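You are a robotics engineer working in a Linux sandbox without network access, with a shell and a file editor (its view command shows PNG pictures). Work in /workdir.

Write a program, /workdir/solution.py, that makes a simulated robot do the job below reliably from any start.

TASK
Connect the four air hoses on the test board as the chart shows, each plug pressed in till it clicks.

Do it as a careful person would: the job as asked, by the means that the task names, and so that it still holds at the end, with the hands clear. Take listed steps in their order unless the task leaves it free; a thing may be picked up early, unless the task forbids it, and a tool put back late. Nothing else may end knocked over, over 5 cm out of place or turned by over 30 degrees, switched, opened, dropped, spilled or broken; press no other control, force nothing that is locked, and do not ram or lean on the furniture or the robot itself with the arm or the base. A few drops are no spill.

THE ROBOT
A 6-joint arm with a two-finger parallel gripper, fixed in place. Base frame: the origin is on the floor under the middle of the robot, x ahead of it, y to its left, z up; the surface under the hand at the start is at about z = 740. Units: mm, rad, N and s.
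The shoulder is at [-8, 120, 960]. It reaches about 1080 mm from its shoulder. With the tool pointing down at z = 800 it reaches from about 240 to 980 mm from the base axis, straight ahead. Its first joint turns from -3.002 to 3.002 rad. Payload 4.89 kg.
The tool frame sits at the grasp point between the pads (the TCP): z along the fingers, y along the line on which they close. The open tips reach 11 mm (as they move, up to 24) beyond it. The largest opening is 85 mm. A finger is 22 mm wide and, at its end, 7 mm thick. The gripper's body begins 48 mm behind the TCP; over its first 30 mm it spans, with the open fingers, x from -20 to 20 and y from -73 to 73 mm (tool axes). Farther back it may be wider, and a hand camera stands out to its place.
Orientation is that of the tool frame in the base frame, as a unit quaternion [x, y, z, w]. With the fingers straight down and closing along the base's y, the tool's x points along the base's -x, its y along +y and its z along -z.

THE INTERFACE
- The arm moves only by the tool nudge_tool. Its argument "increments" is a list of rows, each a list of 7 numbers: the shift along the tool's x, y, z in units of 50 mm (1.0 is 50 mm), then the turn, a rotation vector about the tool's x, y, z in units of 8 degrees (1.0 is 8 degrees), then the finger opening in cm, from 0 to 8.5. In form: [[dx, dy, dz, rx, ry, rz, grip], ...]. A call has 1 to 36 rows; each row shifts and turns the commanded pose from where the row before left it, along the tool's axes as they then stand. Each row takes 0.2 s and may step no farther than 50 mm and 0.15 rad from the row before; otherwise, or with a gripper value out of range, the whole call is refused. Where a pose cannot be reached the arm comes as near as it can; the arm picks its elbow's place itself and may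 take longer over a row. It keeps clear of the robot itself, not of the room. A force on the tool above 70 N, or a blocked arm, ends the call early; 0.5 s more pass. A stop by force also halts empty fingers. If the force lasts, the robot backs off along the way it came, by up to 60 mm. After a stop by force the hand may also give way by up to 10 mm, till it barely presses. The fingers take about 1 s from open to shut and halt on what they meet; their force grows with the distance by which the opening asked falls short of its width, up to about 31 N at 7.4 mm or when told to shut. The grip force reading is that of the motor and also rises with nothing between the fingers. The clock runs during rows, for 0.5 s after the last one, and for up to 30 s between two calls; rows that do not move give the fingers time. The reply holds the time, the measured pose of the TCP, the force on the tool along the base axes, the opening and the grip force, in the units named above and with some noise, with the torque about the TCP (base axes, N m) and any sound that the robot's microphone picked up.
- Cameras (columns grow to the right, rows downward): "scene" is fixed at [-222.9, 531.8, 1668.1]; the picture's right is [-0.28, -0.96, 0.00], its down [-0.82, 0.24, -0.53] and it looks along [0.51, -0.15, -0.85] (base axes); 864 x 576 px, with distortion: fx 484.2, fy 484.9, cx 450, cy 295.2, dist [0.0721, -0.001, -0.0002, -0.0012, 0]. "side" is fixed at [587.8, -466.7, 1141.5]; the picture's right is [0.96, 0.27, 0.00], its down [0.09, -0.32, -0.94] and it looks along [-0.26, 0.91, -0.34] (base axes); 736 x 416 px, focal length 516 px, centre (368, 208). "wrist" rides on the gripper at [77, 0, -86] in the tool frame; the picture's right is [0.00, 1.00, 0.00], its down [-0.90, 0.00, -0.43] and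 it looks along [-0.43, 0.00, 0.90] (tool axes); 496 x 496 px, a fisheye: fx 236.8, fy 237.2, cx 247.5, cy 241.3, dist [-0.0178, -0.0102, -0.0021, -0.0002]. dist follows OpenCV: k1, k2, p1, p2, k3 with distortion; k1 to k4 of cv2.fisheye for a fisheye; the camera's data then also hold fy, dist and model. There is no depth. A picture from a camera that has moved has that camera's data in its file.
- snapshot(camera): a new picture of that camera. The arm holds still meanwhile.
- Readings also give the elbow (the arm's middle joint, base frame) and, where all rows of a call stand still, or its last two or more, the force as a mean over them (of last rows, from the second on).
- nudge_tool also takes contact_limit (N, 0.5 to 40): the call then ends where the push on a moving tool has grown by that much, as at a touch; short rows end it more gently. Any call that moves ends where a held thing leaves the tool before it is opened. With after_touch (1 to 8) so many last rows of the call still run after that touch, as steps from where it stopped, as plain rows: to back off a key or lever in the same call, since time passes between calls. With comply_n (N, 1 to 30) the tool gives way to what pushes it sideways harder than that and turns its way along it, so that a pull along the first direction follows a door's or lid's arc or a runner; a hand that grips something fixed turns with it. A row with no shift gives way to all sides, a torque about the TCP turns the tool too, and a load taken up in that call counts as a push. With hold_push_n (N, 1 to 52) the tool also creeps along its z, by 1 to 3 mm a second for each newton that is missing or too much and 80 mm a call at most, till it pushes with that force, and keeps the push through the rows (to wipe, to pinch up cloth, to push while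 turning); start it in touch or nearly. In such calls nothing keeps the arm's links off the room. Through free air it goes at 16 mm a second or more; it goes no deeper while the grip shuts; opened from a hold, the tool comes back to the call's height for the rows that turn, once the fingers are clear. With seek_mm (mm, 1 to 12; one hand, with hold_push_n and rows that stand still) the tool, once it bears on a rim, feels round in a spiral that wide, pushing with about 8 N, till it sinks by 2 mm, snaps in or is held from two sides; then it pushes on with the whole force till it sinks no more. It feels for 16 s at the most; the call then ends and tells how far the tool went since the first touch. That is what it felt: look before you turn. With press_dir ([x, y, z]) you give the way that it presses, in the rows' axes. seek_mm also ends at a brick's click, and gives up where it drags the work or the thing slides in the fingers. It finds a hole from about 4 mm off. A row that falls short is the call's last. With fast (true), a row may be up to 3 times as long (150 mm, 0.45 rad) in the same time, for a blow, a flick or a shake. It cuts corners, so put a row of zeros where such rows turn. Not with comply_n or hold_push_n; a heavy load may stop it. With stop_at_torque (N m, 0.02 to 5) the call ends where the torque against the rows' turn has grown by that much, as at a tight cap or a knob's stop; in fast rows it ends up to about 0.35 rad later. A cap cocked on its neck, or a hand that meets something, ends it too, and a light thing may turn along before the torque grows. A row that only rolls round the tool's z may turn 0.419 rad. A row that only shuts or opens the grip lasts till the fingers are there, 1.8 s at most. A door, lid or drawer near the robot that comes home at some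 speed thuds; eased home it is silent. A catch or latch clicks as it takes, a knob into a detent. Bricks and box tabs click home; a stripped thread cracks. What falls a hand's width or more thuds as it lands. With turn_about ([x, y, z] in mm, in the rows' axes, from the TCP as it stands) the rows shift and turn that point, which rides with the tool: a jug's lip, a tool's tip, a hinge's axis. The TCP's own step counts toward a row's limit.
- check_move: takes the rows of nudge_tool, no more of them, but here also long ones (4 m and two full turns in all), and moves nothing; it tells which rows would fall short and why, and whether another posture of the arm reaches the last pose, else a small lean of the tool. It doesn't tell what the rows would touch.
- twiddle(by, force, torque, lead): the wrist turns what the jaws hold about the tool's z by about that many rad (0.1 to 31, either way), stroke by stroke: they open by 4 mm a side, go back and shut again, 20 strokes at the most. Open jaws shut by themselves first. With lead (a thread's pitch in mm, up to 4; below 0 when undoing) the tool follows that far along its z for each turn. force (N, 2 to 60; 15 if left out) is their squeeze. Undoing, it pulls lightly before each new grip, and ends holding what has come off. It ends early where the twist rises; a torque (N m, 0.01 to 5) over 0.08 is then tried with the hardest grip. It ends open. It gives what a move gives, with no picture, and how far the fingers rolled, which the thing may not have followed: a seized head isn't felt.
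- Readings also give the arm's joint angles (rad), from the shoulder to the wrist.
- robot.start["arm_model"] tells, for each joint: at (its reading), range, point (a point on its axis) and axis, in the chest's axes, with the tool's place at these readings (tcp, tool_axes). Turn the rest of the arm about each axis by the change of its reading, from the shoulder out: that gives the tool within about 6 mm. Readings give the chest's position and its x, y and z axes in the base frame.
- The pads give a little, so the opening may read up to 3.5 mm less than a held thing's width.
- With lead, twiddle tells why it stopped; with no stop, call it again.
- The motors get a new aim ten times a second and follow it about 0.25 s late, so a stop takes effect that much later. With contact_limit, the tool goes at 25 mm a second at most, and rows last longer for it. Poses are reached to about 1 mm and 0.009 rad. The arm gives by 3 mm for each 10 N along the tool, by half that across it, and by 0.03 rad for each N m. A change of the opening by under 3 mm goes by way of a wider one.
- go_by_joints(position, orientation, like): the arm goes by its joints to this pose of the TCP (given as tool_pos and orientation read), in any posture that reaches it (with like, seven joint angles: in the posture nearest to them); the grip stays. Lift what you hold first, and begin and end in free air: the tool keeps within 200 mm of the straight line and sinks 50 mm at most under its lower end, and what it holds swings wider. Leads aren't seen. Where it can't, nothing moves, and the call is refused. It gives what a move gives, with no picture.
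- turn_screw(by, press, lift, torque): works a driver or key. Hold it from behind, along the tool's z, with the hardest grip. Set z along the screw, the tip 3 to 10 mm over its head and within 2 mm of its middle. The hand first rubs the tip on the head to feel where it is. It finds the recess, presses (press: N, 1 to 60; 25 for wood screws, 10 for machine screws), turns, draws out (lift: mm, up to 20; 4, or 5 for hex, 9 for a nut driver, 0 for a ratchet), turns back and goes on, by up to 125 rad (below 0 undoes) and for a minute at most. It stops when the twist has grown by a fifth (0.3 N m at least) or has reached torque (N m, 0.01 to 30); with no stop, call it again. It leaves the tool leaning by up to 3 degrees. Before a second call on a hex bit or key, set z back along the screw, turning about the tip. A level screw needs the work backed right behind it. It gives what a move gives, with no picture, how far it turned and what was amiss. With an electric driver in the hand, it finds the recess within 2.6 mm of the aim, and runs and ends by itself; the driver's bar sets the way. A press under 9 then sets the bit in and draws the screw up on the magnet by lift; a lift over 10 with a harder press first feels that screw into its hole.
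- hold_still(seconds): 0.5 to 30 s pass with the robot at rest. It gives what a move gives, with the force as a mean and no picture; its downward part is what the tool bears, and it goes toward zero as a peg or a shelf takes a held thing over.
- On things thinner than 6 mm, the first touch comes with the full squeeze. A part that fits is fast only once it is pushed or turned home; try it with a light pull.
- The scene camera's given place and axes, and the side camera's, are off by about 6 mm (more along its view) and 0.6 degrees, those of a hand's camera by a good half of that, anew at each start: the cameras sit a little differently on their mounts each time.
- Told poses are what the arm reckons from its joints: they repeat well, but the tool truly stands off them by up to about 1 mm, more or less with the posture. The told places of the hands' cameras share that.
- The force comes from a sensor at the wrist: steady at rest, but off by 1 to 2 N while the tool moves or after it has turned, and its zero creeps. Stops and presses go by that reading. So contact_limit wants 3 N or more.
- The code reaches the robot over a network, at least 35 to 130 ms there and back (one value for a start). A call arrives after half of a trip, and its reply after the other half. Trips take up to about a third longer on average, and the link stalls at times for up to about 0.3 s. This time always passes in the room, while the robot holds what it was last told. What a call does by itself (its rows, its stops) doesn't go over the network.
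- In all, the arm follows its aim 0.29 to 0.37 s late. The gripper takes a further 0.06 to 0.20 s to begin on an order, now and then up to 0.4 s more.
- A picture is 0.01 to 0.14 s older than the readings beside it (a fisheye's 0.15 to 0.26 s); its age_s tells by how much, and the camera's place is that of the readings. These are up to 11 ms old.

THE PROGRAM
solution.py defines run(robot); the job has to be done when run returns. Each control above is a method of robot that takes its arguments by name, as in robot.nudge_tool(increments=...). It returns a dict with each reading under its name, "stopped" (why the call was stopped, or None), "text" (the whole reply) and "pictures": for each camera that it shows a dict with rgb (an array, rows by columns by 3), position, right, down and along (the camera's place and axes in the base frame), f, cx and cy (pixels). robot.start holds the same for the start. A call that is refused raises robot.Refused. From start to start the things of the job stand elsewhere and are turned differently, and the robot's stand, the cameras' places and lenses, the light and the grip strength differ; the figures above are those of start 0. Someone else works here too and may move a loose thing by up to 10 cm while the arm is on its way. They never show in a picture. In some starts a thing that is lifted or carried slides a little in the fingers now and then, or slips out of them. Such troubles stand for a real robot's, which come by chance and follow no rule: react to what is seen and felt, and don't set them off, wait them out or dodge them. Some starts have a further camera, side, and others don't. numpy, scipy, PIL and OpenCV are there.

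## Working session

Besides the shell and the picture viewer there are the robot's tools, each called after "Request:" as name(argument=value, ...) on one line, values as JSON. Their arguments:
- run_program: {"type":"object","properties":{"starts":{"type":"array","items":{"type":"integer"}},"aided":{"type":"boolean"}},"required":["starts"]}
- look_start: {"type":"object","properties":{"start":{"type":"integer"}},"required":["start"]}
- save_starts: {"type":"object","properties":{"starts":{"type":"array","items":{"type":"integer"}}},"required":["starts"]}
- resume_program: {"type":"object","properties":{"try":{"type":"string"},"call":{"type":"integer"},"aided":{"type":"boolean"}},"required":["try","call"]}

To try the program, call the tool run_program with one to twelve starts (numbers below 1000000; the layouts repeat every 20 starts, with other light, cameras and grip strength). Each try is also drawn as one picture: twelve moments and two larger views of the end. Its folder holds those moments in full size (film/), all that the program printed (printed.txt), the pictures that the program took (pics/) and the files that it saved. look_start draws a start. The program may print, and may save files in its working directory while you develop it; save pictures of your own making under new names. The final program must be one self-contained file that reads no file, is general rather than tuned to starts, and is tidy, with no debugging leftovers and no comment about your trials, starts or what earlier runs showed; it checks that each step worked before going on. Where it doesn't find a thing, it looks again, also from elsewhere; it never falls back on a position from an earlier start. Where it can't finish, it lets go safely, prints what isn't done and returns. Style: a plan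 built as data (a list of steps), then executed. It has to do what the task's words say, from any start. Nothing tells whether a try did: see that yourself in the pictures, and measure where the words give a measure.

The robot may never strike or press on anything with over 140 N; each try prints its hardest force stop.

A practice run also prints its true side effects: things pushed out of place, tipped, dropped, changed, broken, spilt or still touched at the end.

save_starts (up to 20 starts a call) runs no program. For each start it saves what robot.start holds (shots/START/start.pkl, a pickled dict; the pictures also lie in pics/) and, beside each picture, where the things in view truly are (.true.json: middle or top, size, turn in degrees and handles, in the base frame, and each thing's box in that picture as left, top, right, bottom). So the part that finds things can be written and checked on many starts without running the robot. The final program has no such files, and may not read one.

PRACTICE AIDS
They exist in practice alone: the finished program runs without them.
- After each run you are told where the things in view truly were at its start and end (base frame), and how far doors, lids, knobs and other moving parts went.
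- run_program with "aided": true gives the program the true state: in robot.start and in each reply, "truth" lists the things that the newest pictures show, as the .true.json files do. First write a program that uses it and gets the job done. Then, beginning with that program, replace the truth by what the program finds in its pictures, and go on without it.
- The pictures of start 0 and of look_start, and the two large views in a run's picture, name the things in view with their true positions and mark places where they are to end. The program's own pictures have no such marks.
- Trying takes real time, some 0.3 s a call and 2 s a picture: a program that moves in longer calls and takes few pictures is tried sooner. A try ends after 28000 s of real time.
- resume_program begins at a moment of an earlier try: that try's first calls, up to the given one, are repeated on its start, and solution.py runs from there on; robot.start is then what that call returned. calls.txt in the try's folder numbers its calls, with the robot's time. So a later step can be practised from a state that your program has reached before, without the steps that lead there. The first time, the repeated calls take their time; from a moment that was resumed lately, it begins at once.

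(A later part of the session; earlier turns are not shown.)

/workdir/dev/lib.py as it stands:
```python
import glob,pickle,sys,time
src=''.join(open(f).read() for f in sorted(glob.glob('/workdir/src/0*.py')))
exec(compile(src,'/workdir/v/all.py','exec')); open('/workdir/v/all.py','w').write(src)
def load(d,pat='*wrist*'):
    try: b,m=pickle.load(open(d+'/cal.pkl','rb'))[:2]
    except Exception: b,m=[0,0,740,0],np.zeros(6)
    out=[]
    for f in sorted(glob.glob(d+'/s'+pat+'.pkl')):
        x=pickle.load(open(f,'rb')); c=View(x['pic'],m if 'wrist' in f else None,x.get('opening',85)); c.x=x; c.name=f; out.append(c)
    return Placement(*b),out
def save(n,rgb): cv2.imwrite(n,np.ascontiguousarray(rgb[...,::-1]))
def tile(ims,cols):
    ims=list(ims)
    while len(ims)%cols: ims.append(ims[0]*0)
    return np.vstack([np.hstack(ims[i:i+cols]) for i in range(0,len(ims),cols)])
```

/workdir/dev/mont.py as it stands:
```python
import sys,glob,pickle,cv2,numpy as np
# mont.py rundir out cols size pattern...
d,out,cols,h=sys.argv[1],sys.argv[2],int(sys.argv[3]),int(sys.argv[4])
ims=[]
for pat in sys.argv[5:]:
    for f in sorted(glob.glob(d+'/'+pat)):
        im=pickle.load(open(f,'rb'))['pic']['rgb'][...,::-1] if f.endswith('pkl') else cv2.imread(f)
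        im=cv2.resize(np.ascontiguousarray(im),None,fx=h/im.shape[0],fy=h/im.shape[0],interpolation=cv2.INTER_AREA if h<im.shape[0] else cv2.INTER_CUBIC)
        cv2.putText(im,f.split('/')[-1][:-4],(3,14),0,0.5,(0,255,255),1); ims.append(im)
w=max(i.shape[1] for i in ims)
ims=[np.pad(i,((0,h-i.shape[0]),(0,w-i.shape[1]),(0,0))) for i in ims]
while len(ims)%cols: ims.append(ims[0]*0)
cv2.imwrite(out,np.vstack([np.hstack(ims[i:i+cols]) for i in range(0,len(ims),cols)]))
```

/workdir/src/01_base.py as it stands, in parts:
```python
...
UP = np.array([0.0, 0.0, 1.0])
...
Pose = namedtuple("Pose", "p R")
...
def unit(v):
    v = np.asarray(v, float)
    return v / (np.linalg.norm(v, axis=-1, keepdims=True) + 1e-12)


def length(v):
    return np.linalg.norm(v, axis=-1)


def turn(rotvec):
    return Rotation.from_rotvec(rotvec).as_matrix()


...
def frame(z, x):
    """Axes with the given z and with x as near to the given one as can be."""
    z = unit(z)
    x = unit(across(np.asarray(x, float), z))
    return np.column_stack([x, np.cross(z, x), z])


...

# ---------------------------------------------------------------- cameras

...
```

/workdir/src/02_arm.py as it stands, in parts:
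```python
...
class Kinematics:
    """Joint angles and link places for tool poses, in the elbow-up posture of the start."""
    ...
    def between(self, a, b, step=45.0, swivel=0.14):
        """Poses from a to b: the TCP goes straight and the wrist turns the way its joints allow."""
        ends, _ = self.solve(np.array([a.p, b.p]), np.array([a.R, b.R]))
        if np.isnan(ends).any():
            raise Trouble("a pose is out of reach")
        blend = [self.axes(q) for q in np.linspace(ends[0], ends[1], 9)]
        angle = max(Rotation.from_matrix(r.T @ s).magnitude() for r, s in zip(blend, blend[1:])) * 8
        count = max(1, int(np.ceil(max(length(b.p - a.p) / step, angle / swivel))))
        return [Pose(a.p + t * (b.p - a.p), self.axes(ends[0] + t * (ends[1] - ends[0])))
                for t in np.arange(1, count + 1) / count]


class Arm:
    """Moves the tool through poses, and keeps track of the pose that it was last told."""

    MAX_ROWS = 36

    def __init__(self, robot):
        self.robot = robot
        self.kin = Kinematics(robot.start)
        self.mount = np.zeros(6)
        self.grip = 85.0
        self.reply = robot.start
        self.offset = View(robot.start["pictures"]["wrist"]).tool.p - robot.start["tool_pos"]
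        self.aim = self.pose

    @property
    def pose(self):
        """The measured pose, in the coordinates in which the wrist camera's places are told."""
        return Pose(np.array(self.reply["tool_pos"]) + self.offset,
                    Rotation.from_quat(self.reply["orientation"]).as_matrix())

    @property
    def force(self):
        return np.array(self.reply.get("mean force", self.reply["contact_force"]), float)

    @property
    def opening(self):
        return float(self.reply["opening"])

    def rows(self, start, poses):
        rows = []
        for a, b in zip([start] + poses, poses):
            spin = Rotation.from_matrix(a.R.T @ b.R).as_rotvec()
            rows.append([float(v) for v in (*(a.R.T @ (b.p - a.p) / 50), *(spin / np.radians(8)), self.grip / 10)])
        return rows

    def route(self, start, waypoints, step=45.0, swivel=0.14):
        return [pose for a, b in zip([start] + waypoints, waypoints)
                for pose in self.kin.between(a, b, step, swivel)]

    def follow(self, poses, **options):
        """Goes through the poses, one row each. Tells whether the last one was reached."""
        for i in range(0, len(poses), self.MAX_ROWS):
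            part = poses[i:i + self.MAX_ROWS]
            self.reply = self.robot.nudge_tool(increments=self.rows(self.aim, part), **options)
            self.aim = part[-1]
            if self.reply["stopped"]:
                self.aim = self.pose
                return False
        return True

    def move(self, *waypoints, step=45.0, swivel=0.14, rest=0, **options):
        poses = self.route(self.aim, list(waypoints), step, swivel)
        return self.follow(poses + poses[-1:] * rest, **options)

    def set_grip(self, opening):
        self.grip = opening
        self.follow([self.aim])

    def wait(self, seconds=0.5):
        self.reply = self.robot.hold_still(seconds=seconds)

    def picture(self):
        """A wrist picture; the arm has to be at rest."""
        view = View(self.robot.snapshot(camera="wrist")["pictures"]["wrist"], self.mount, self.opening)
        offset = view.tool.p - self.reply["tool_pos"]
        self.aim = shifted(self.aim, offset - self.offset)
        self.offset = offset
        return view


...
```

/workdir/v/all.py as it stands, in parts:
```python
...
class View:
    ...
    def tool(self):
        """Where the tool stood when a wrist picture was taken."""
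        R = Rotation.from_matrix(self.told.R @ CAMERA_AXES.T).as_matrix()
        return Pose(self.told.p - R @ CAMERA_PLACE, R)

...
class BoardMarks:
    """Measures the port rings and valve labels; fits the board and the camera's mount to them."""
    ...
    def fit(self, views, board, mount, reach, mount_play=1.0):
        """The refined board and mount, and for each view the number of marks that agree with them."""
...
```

View /workdir/v/a.png

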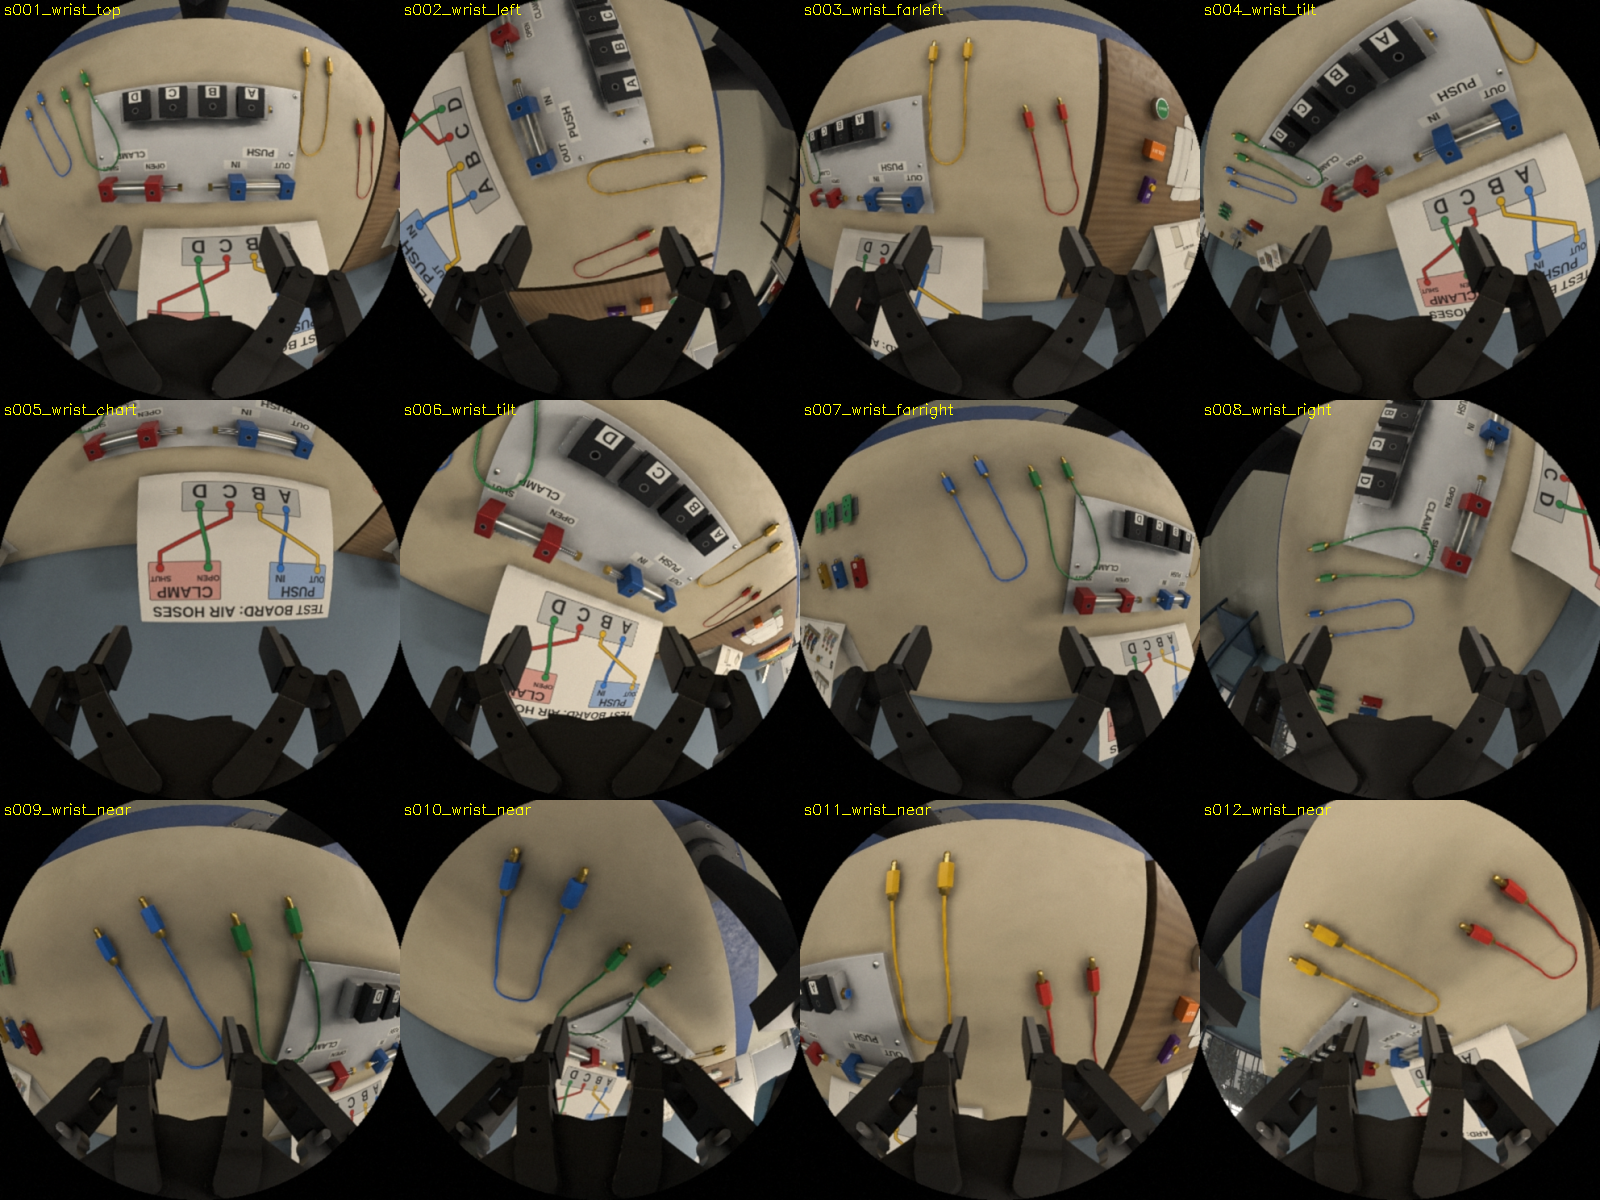

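```bash
cd /workdir && python dev/mont.py runs/008_start0 v/a.png 4 400 's003*' 's004*' 's006*' 's007*' 's012*' 's013*' 's016*' 's037*' && python dev/mont.py runs/008_start0 v/b.png 3 300 's002*' 's005*' 's008*' 's011*' 's014*' 's017*' 's025*' 's029*' 's031*' && cat runs/008_start0/printed.txt | cut -c1-250
```

```text
{'name': 'green plug', 'centre': [422.0, 104.0, 747.0], 'size': [16.0, 14.0, 47.0], 'yaw': -45.0, 'tilt': 90, 'foot_top_z': [740.0, 754.0]} [ 245.91759636 -108.55503305    7.        ]
opening 16.0
err [-0.29785061  0.11709615  4.06638207]
   [15] t=19.4 nudge_tool  snap [465.8, 388.4, 819.6] [1.3, 2.0, 22.1]
CLAMP OPEN depth [  0.20214939   0.11709615 -14.53361793] [ 0.38  4.47 17.73] snap
{'name': 'green plug', 'centre': [518.0, 223.0, 747.0], 'size': [16.0, 14.0, 47.0], 'yaw': -25.0, 'tilt': 90, 'foot_top_z': [736.0, 758.0]} [229.65414039  43.47292491   7.        ]
   [23] t=30.3 nudge_tool stopped in row 3: the force on the tool changed by as much as was aske None [529.2, 236.0, 766.8] [0.2, -0.2, 0.9]
opening 16.7
err [ 4.09355936 -1.16770259 68.38368322]
D depth [ 4.19355936 -1.16770259 68.48368322] [-0.9  3.2 -4.5] None
 pull [ 4.2 -1.  70.4] [-0.5  3.3 -4.5] None
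 pull [ 4.2 -0.9 72.6] [-0.3  3.7 -4.8] None
 pull [ 4.3 -0.8 74.4] [-0.4  3.1 -4.8] None
 pull [ 4.1 -1.2 76.6] [-0.7  3.6 -4.8] None
 pull [ 4.1 -0.8 78.1] [-0.7  3.8 -4.9] None
 pull [ 4.3 -0.9 80.3] [-0.4  3.3 -4.7] None
 pull [ 4.  -0.8 82.2] [-0.3  3.5 -4.7] None
   [43] t=52.4 nudge_tool  thud [379.2, 275.5, 911.3] [0.6, 0.8, -0.3]
{'name': 'blue plug', 'centre': [571.0, 129.0, 747.0], 'size': [16.0, 14.0, 47.0], 'yaw': -49.0, 'tilt': 90, 'foot_top_z': [740.0, 754.0]} [333.59883723  14.48154688   7.        ]
   [49] t=59.2 nudge_tool stopped in row 11: the force on the tool passed its limit at 70 N (the None [591.1, 143.0, 762.3] [-1.1, 4.1, -0.9]
opening 16.0
err [-2.52757068 -2.11067334  5.01432119]
   [79] t=93.7 nudge_tool stopped in row 1: the force on the tool changed by as much as was aske None [362.3, 489.1, 832.4] [1.0, 0.1, 0.1]
PUSH IN depth [-1.72757068 -1.81067334 -1.48567881] [ 1.28  2.17 -5.87] None
```

View /workdir/v/a.png

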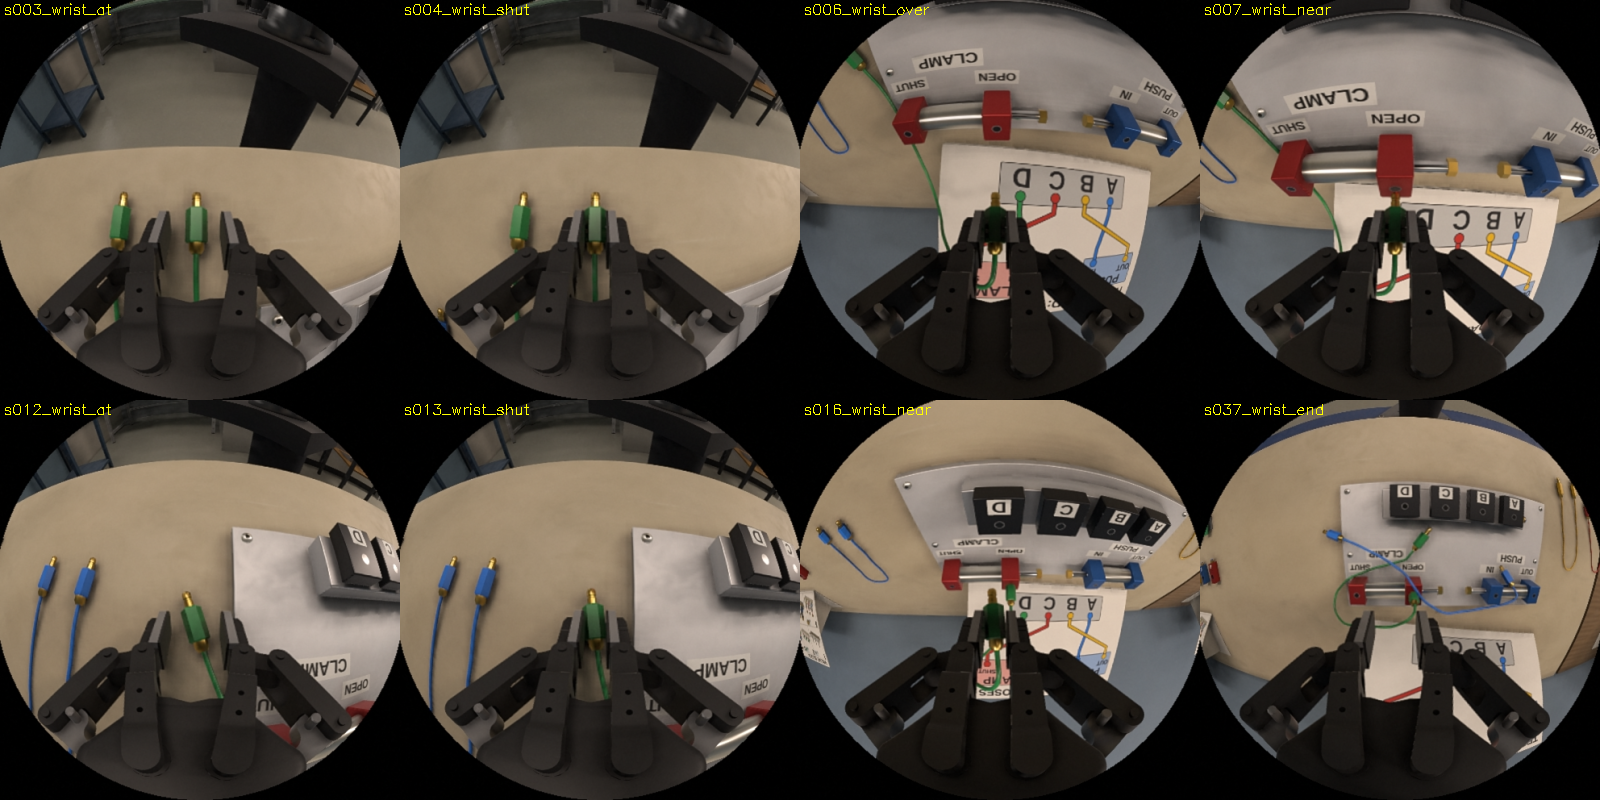

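View /workdir/v/b.png

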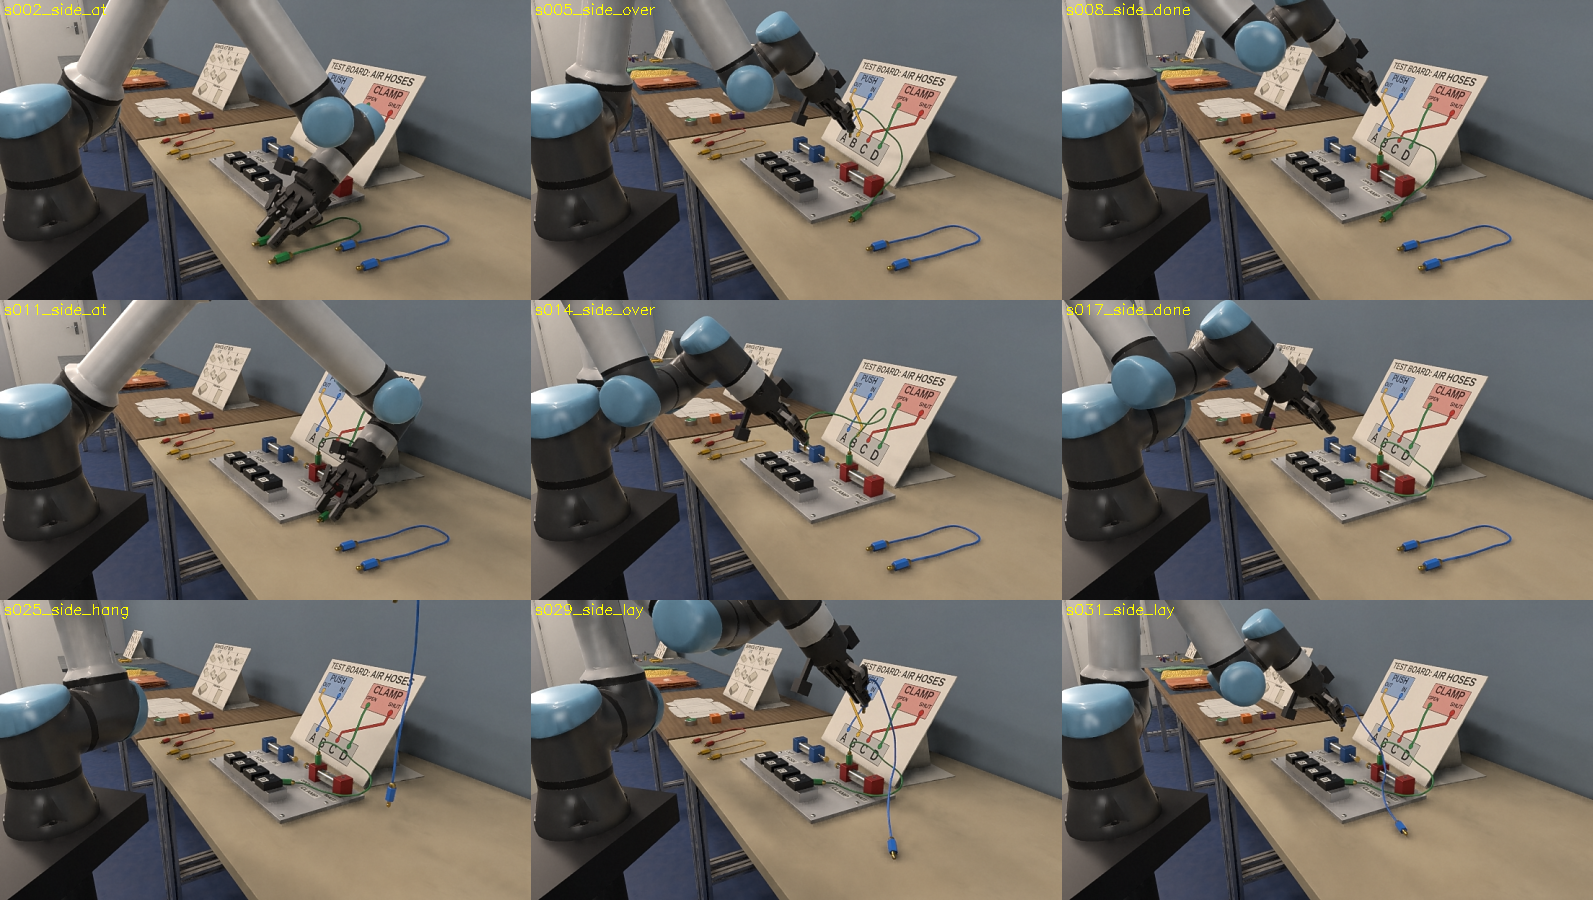

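```bash
cd /workdir && cat > v/t.py <<'E'
exec(open('dev/lib.py').read())
np.set_printoptions(precision=2,suppress=True,linewidth=150)
marks=BoardMarks()
for d in sorted(glob.glob('runs/007*')):
    b,vs=load(d)
    A=np.vstack([np.hstack([v.tool.R,np.eye(3)]) for v in vs]); y=np.concatenate([v.told.p-v.x['p'] for v in vs])
    x=np.linalg.lstsq(A,y,rcond=None)[0]
    rot=np.array([Rotation.from_matrix(v.tool.R.T@v.x['R']).as_rotvec() for v in vs])*1000
    print(d[5:],x,'res %.2f'%np.std(A@x-y),rot.mean(0),rot.std(0))
print(vs[3].x['pic']['position'],vs[3].x['pic']['right'],vs[3].x['p'])
st=pickle.load(open('shots/19/start.pkl','rb')); print(st['chest position'],st['chest axes'],st['orientation'],st.keys())
print(st['arm_model'])
E
python v/t.py; cat runs/007_start1/printed.txt | cut -c1-200
```

```text
007_start1 [ 76.76   0.01 -86.55  -0.94   0.07   0.45] res 0.18 [0.56 0.67 0.92] [0.8  1.03 1.06]
007_start12 [ 76.95  -0.04 -86.17   0.97   0.25   0.92] res 0.14 [-0.86  0.69  1.41] [0.95 1.44 0.59]
007_start14 [ 76.89   0.08 -86.28   0.11  -0.72   0.51] res 0.14 [ 0.34 -1.18  0.74] [0.73 0.62 0.78]
007_start16 [ 76.84  -0.08 -86.25  -0.14  -0.82   0.6 ] res 0.10 [-0.27 -0.82 -0.42] [0.57 0.77 0.77]
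007_start19 [ 78.06  -0.08 -85.61   0.94   0.2    0.86] res 0.16 [-0.27 -0.16 -0.79] [0.78 0.7  0.84]
007_start3 [ 76.74   0.05 -86.07  -0.56   0.6    0.87] res 0.18 [0.6  0.36 0.27] [0.53 0.95 0.61]
007_start5 [ 76.92   0.03 -85.98  -0.4    0.45   0.7 ] res 0.15 [ 0.46 -0.51 -0.16] [0.65 0.74 0.89]
007_start6 [ 76.88   0.15 -86.28   0.22  -0.71   0.6 ] res 0.14 [ 0.98 -0.28  1.22] [0.8  0.87 1.22]
007_start8 [ 76.81   0.13 -86.12  -0.67  -0.79   0.79] res 0.10 [ 0.23 -1.2   0.57] [1.02 0.49 0.99]
007_start9 [ 76.78  -0.   -85.98  -0.94  -0.5    0.84] res 0.11 [-0.73 -1.78  0.39] [1.5  0.83 0.67]
[216.7 476.3 983.3] [-0.18  0.98  0.  ] [324.5 496.6 943.8]
[-0.0, 0.0, 960.1] [[1.0, 0.0, 0.0], [0.0, 1.0, 0.0], [0.0, 0.0, 1.0]] [0.0, 1.0, 0.001, 0.001] dict_keys(['stopped', 'text', 'clock', 'tool_pos', 'orientation', 'contact_force', 'wrist_torque', 'opening', 'gripper_force', 'joint angles', 'elbow', 'chest position', 'chest axes', 'pictures', 'arm_model'])
{'at': [0.79657, -0.24033, 0.0, 1.88722, 1.64934, 1.57115, 0.79639], 'range': [[-2.96706, 2.96706], [-1.65806, 1.95477], [0.0, 0.0], [0.03491, 2.86234], [-1.15192, 4.76475], [-2.96706, 2.96706], [-3.05433, 3.05433]], 'point': [[60.0, 0.0, 0.0], [-38.7, 96.5, 0.0], [-38.7, 96.5, 0.0], [-15.7, -67.4, 412.8], [257.5, 212.0, 383.0], [166.7, 300.8, 383.0], [236.8, 372.5, 283.2]], 'axis': [[0.0, 0.0, 1.0], [-0.715, 0.6991, 0.0], [0.0, 0.0, 0.0], [-0.715, 0.6991, 0.0], [0.715, -0.6991, 0.0], [-0.6991, -0.715, -0.0025], [0.002, 0.0015, -1.0]], 'slides': [False, False, False, False, False, False, False], 'tcp': [237.1, 372.7, 141.2], 'tool_axes': [[-1.0, -0.0002, -0.002], [-0.0002, 1.0, 0.0015], [0.002, 0.0015, -1.0]]}
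t0 2222.951265335083
coarse 8.322282791137695 [314.         284.         740.          -0.80285146]
wrist 7.438433647155762 [ 3.23000000e+02  2.78000000e+02  7.40000000e+02 -7.33038286e-01]
[9] [325.96161342 279.97358574 740.17677213  -0.78569567] [-5.43607419e-03 -1.22357376e+00  2.68396198e+00 -5.70783526e-03
 -3.18667648e-03 -1.49752018e-03]
[10, 9, 7, 11, 4, 11, 5, 9] [324.22   283.1697 740.027   -0.7858] [ 4.1868e+00  7.3600e-02  3.4694e+00 -3.9000e-03 -5.4000e-03 -1.9000e-03]
t1 2310.1203100681305
```

```bash
cd /workdir && python - <<'E'
import re
s=open('src/01_base.py').read()
a=s.index('# ---------------------------------------------------------------- cameras')
s=s[:a]+'''def ramp(x, low, high):
    return np.clip((x - low) / (high - low), 0, 1)


def smallest_turn(a, b):
    """The angle between two sets of axes."""
    return float(Rotation.from_matrix(a.T @ b).magnitude())


# ---------------------------------------------------------------- cameras

def told_pose(picture):
    axes = np.column_stack([picture["right"], picture["down"], picture["along"]])
    return Pose(np.array(picture["position"], float), Rotation.from_matrix(axes).as_matrix())


class View:
    """A picture with its camera; mount corrects the camera's told place and axes."""

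    def __init__(self, picture, told=None, mount=np.zeros(6)):
        self.rgb = np.ascontiguousarray(picture["rgb"])
        self.told = told or told_pose(picture)
        self.focal = np.array([picture["f"], picture.get("fy", picture["f"])], float)
        self.centre = np.array([picture["cx"], picture["cy"]], float)
        self.dist = np.array(picture.get("dist", np.zeros(5)), float)
        self.fisheye = picture.get("model") == "fisheye"
        self.remount(mount)

    def remount(self, mount):
        self.p = self.told.p + self.told.R @ mount[:3]
        self.R = self.told.R @ turn(mount[3:])

    def lens(self, angle):
        """How far from the picture's centre, in focal lengths, a fisheye shows this angle."""
        s, k = angle * angle, self.dist
        return angle * (1 + s * (k[0] + s * (k[1] + s * (k[2] + s * k[3]))))

    def project(self, points, field=1.2):
        """Pixel of each point; points outside the lens's field land far off the picture."""
        q = (np.asarray(points, float) - self.p) @ self.R
        x, y, z = q[..., 0], q[..., 1], q[..., 2]
        r, k = np.hypot(x, y) + 1e-9, self.dist
        angle = np.arctan2(r, z)
        if self.fisheye:
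            xy = q[..., :2] * (self.lens(angle) / r)[..., None]
        else:
            x, y = x / np.maximum(z, 1e-6), y / np.maximum(z, 1e-6)
            s = np.minimum(x * x + y * y, 9.0)
            gain = 1 + s * (k[0] + s * (k[1] + s * k[4]))
            xy = np.stack([x * gain + 2 * k[2] * x * y + k[3] * (s + 2 * x * x),
                           y * gain + k[2] * (s + 2 * y * y) + 2 * k[3] * x * y], -1)
        return np.where((angle < field)[..., None], xy * self.focal + self.centre, -1000.0)

    def sample(self, points, image=None, smooth=cv2.INTER_LINEAR):
        """The picture, or a map of the same size, at a grid of points."""
        pixel = self.project(points).astype(np.float32)
        return cv2.remap(self.rgb if image is None else image, pixel[..., 0], pixel[..., 1], smooth)


class HandView(View):
    """A picture of the wrist's fisheye, with the pose and the opening of the hand that took it."""

    def __init__(self, picture, tool_at, opening, camera, mount):
        axes = told_pose(picture).R
        self.tool, self.opening = Pose(tool_at, axes @ camera.R.T), opening
        super().__init__(picture, Pose(tool_at + self.tool.R @ camera.p, axes), mount)

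    def rays(self):
        """The direction in which each pixel looks."""
        height, width = self.rgb.shape[:2]
        xy = (np.stack(np.meshgrid(np.arange(width), np.arange(height)), -1) - self.centre) / self.focal
        angles = np.linspace(0, 1.6, 800)
        angle = np.interp(length(xy), self.lens(angles), angles)[..., None]
        return (np.concatenate([unit(xy) * np.sin(angle), np.cos(angle)], -1) @ self.R.T).astype(np.float32)


'''
open('src/01_base.py','w').write(s)

s=open('src/02_arm.py').read()
a=s.index('class Arm:')
s=s[:a].replace("max(Rotation.from_matrix(r.T @ s).magnitude() for r, s in zip(blend, blend[1:])) * 8","8 * max(smallest_turn(r, s) for r, s in zip(blend, blend[1:]))")+'''class Arm:
    """Moves the tool through poses, and keeps track of the pose that it was last told."""

    MAX_ROWS = 36

    def __init__(self, robot):
        self.robot = robot
        self.kin = Kinematics(robot.start)
        self.reply = robot.start
        self.grip = min(self.opening, 85.0)
        self.aim = self.pose
        camera = told_pose(robot.start["pictures"]["wrist"])
        self.camera = Pose((camera.p - self.aim.p) @ self.aim.R, self.aim.R.T @ camera.R)
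        self.mount = np.zeros(6)
        self.heard = ""

    @property
    def pose(self):
        return Pose(np.array(self.reply["tool_pos"], float), Rotation.from_quat(self.reply["orientation"]).as_matrix())

    @property
    def force(self):
        return np.array(self.reply.get("mean force", self.reply["contact_force"]), float)

    @property
    def opening(self):
        return float(self.reply["opening"])

    def take(self, reply):
        self.reply = reply
        self.heard += " " + str(reply.get("heard") or "")

    def rows(self, start, poses):
        rows = []
        for a, b in zip([start] + poses, poses):
            spin = Rotation.from_matrix(a.R.T @ b.R).as_rotvec()
            rows.append([float(v) for v in (*(a.R.T @ (b.p - a.p) / 50), *(spin / np.radians(8)), self.grip / 10)])
        return rows

    def route(self, start, waypoints, step=45.0, swivel=0.14):
        return [pose for a, b in zip([start] + waypoints, waypoints)
                for pose in self.kin.between(a, b, step, swivel)]

    def can_reach(self, *waypoints):
        """Whether the robot expects to pass through these poses without falling short."""
        poses = self.route(self.aim, list(waypoints), step=400, swivel=0.7)
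        try:
            return not self.robot.check_move(increments=self.rows(self.aim, poses)).get("would fall short")
        except self.robot.Refused:
            return False

    def follow(self, poses, **options):
        """Goes through the poses, one row each. Tells whether the last one was reached."""
        for i in range(0, len(poses), self.MAX_ROWS):
            part = poses[i:i + self.MAX_ROWS]
            self.take(self.robot.nudge_tool(increments=self.rows(self.aim, part), **options))
            self.aim = part[-1]
            if self.reply["stopped"] or length(self.pose.p - self.aim.p) > 14:
                self.aim = self.pose
                return False
        return True

    def move(self, *waypoints, step=45.0, swivel=0.14, rest=0, **options):
        poses = self.route(self.aim, list(waypoints), step, swivel)
        return self.follow(poses + poses[-1:] * rest, **options)

    def settle(self, goal, tolerance=0.35):
        """In free air: corrects the pose until the reading agrees with the goal."""
        for _ in range(4):
            self.aim = self.pose
            if length(goal.p - self.aim.p) < tolerance and smallest_turn(goal.R, self.aim.R) < 0.012:
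                break
            self.move(goal, rest=1)

    def set_grip(self, opening):
        self.grip = opening
        self.follow([self.aim])

    def wait(self, seconds=0.5):
        self.take(self.robot.hold_still(seconds=seconds))

    def picture(self):
        """A wrist picture; the arm has to be at rest."""
        picture = self.robot.snapshot(camera="wrist")["pictures"]["wrist"]
        return HandView(picture, self.pose.p, self.opening, self.camera, self.mount)

    def gaze(self, target, distance, facing, lean=0.0):
        """A tool pose that shows the target clear of the fingers; the tool leans toward facing."""
        R = frame(np.sin(lean) * facing - np.cos(lean) * UP, -facing)
        return Pose(target - distance * unit(R[:, 2] - 0.1 * R[:, 0]) - R @ self.camera.p, R)


'''
open('src/02_arm.py','w').write(s)
s=open('dev/lib.py').read()
s=s.replace("""x=pickle.load(open(f,'rb')); c=View(x['pic'],m if 'wrist' in f else None,x.get('opening',85)); c.x=x; c.name=f; out.append(c)""",
"""x=pickle.load(open(f,'rb'))
        c=HandView(x['pic'],x['p'],x.get('opening',85),cam,m) if 'wrist' in f else View(x['pic']); c.x=x; c.name=f; out.append(c)""")
s=s.replace("""    out=[]
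""","""    out=[]; cam=CAM
    try: cam=Pose(*pickle.load(open(d+'/cal.pkl','rb'))[2])
    except Exception: pass
""").replace("def load(","CAM=Pose(np.array([76.8,0,-86.2]),Rotation.from_matrix([[0.0,-0.9026,-0.4305],[1.0,0,0],[0,-0.4305,0.9026]]).as_matrix())\nnp.set_printoptions(precision=2,suppress=True,linewidth=170)\ndef load(")
open('dev/lib.py','w').write(s)
E
cat > v/t.py <<'E'
exec(open('dev/lib.py').read())
marks=BoardMarks()
for d in sorted(glob.glob('runs/007*')):
    b,vs=load(d); m0=pickle.load(open(d+'/cal.pkl','rb'))[1]
    b1,m,n=marks.fit(vs[:8],b,m0,4); b1,m,n=marks.fit(vs[:8],b1,m,2.5)
    print(d[5:],b1.values-b.values,m[:3]-m0[:3],(m[3:]-m0[3:])*1000,n)
    pickle.dump((b1.values,m),open(d+'/cal.pkl','wb'))
for i in range(20):
    st=pickle.load(open(f'shots/{i}/start.pkl','rb')); R=Rotation.from_quat(st['orientation']).as_matrix(); c=told_pose(st['pictures']['wrist']); p=st['pictures']['wrist']
    print(i,(c.p-st['tool_pos'])@R,np.round(smallest_turn(R.T@c.R,CAM.R),4),p['rgb'].shape,p['f'],p['cx'],p['cy'],np.array(st['tool_pos']),st['chest position'][2],list(st['pictures']))
E
python v/t.py
```

```text
007_start1 [ 0.87 -0.05 -0.4   0.  ] [-0.09  0.23 -0.38] [-0.09  0.45 -0.02] [10, 9, 7, 11, 4, 11, 5, 9]
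007_start12 [-1.01 -0.24 -1.01  0.  ] [-0.04 -0.18 -0.04] [0.2  0.45 0.1 ] [8, 9, 2, 11, 4, 11, 5, 9]
007_start14 [-0.21  0.79 -0.64 -0.  ] [0.09 0.06 0.04] [ 0.54 -0.15  0.36] [9, 9, 8, 11, 4, 11, 8, 9]
007_start16 [ 0.11  0.75 -0.36 -0.  ] [-0.14 -0.02 -0.25] [-0.26  0.02  0.33] [11, 9, 9, 11, 4, 11, 7, 9]
007_start19 [-0.98 -0.17 -0.83  0.  ] [-0.03 -1.28 -0.03] [ 0.19  0.26 -0.07] [12, 9, 10, 11, 4, 11, 8, 9]
007_start3 [ 0.57 -0.67 -0.56 -0.  ] [-0.1   0.06 -0.09] [-0.45  0.06  0.23] [9, 9, 8, 11, 4, 11, 7, 9]
007_start5 [ 0.38 -0.41 -0.61  0.  ] [-0.02 -0.17  0.13] [-0.18  0.47 -0.32] [12, 9, 10, 11, 4, 11, 7, 9]
007_start6 [-0.22  0.67 -0.77  0.  ] [0.24 0.01 0.08] [ 0.47  0.01 -0.46] [12, 9, 9, 11, 4, 11, 9, 9]
007_start8 [ 0.66  0.8  -0.77  0.  ] [ 0.17 -0.04  0.08] [-0.25  0.11  0.02] [8, 9, 7, 11, 4, 11, 8, 9]
007_start9 [ 0.98  0.51 -0.89 -0.  ] [-0.03 -0.05  0.17] [-0.15 -0.05 -0.16] [12, 9, 10, 11, 4, 12, 7, 9]
0 [ 77.2   0.8 -86.8] 0.0021 (496, 496, 3) 236.8 247.5 241.3 [ 480.   393.  1029.5] 959.9 ['scene', 'wrist', 'side']
1 [ 77.8    0.07 -87.2 ] 0.0021 (496, 496, 3) 236.8 247.5 241.3 [  65.2  575.1 1060.1] 959.8 ['scene', 'wrist', 'side']
2 [ 77.   -0.8 -86.9] 0.0014 (496, 496, 3) 236.8 247.5 241.3 [  78.7  479.9 1036.3] 960.1 ['scene', 'wrist', 'side']
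3 [ 77.63   0.66 -86.86] 0.0016 (496, 496, 3) 236.8 247.5 241.3 [ 544.5  292.7 1103.7] 959.8 ['scene', 'wrist', 'side']
4 [ 76.7    0.63 -87.  ] 0.0019 (496, 496, 3) 236.8 247.5 241.3 [ 547.8  227.9 1046.9] 959.9 ['scene', 'wrist', 'side']
5 [ 77.2   0.6 -86.5] 0.0013 (496, 496, 3) 236.8 247.5 241.3 [ 236.7  450.6 1094.2] 960.0 ['scene', 'wrist', 'side']
6 [ 76.73  -1.   -87.05] 0.0033 (496, 496, 3) 236.8 247.5 241.3 [ 541.1  248.8 1101.5] 960.1 ['scene', 'wrist', 'side']
7 [ 77.5   0.6 -87. ] 0.0013 (496, 496, 3) 236.8 247.5 241.3 [ 104.8  579.3 1072.2] 959.9 ['scene', 'wrist', 'side']
8 [ 77.43  -0.8  -86.96] 0.0022 (496, 496, 3) 236.8 247.5 241.3 [ 481.1  -22.7 1019.6] 960.0 ['scene', 'wrist', 'side']
9 [ 77.28  -0.35 -87.05] 0.0021 (496, 496, 3) 236.8 247.5 241.3 [  21.2  440.2 1042.1] 960.0 ['scene', 'wrist', 'side']
10 [ 76.1  -0.4 -86.9] 0.0011 (496, 496, 3) 236.8 247.5 241.3 [ 472.1  295.3 1031.6] 960.2 ['scene', 'wrist', 'side']
11 [ 76.73   0.77 -86.75] 0.0017 (496, 496, 3) 236.8 247.5 241.3 [ 537.2   78.7 1089.7] 960.0 ['scene', 'wrist', 'side']
12 [ 76.1   0.2 -87.1] 0.0028 (496, 496, 3) 236.8 247.5 241.3 [583.1 196.8 998.8] 959.9 ['scene', 'wrist', 'side']
13 [ 77.5  -0.2 -87. ] 0.0015 (496, 496, 3) 236.8 247.5 241.3 [ 400.3  443.9 1031.9] 960.1 ['scene', 'wrist', 'side']
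14 [ 76.5  -0.9 -86.7] 0.0018 (496, 496, 3) 236.8 247.5 241.3 [ 547.4  340.2 1067.8] 960.1 ['scene', 'wrist', 'side']
15 [ 75.9  -0.2 -86.7] 0.0015 (496, 496, 3) 236.8 247.5 241.3 [  72.8  488.  1050.6] 960.0 ['scene', 'wrist', 'side']
16 [ 77.1   -0.55 -86.8 ] 0.001 (496, 496, 3) 236.8 247.5 241.3 [ 265.5  371.3 1016. ] 960.0 ['scene', 'wrist', 'side']
17 [ 77.27   0.58 -86.45] 0.0008 (496, 496, 3) 236.8 247.5 241.3 [ 277.8  429.9 1002. ] 959.9 ['scene', 'wrist', 'side']
18 [ 77.3   0.5 -87. ] 0.0009 (496, 496, 3) 236.8 247.5 241.3 [ 642.4  -11.6 1009. ] 960.0 ['scene', 'wrist', 'side']
19 [ 76.93   0.07 -86.35] 0.0008 (496, 496, 3) 236.8 247.5 241.3 [ 237.1  372.7 1101.3] 960.1 ['scene', 'wrist', 'side']
```

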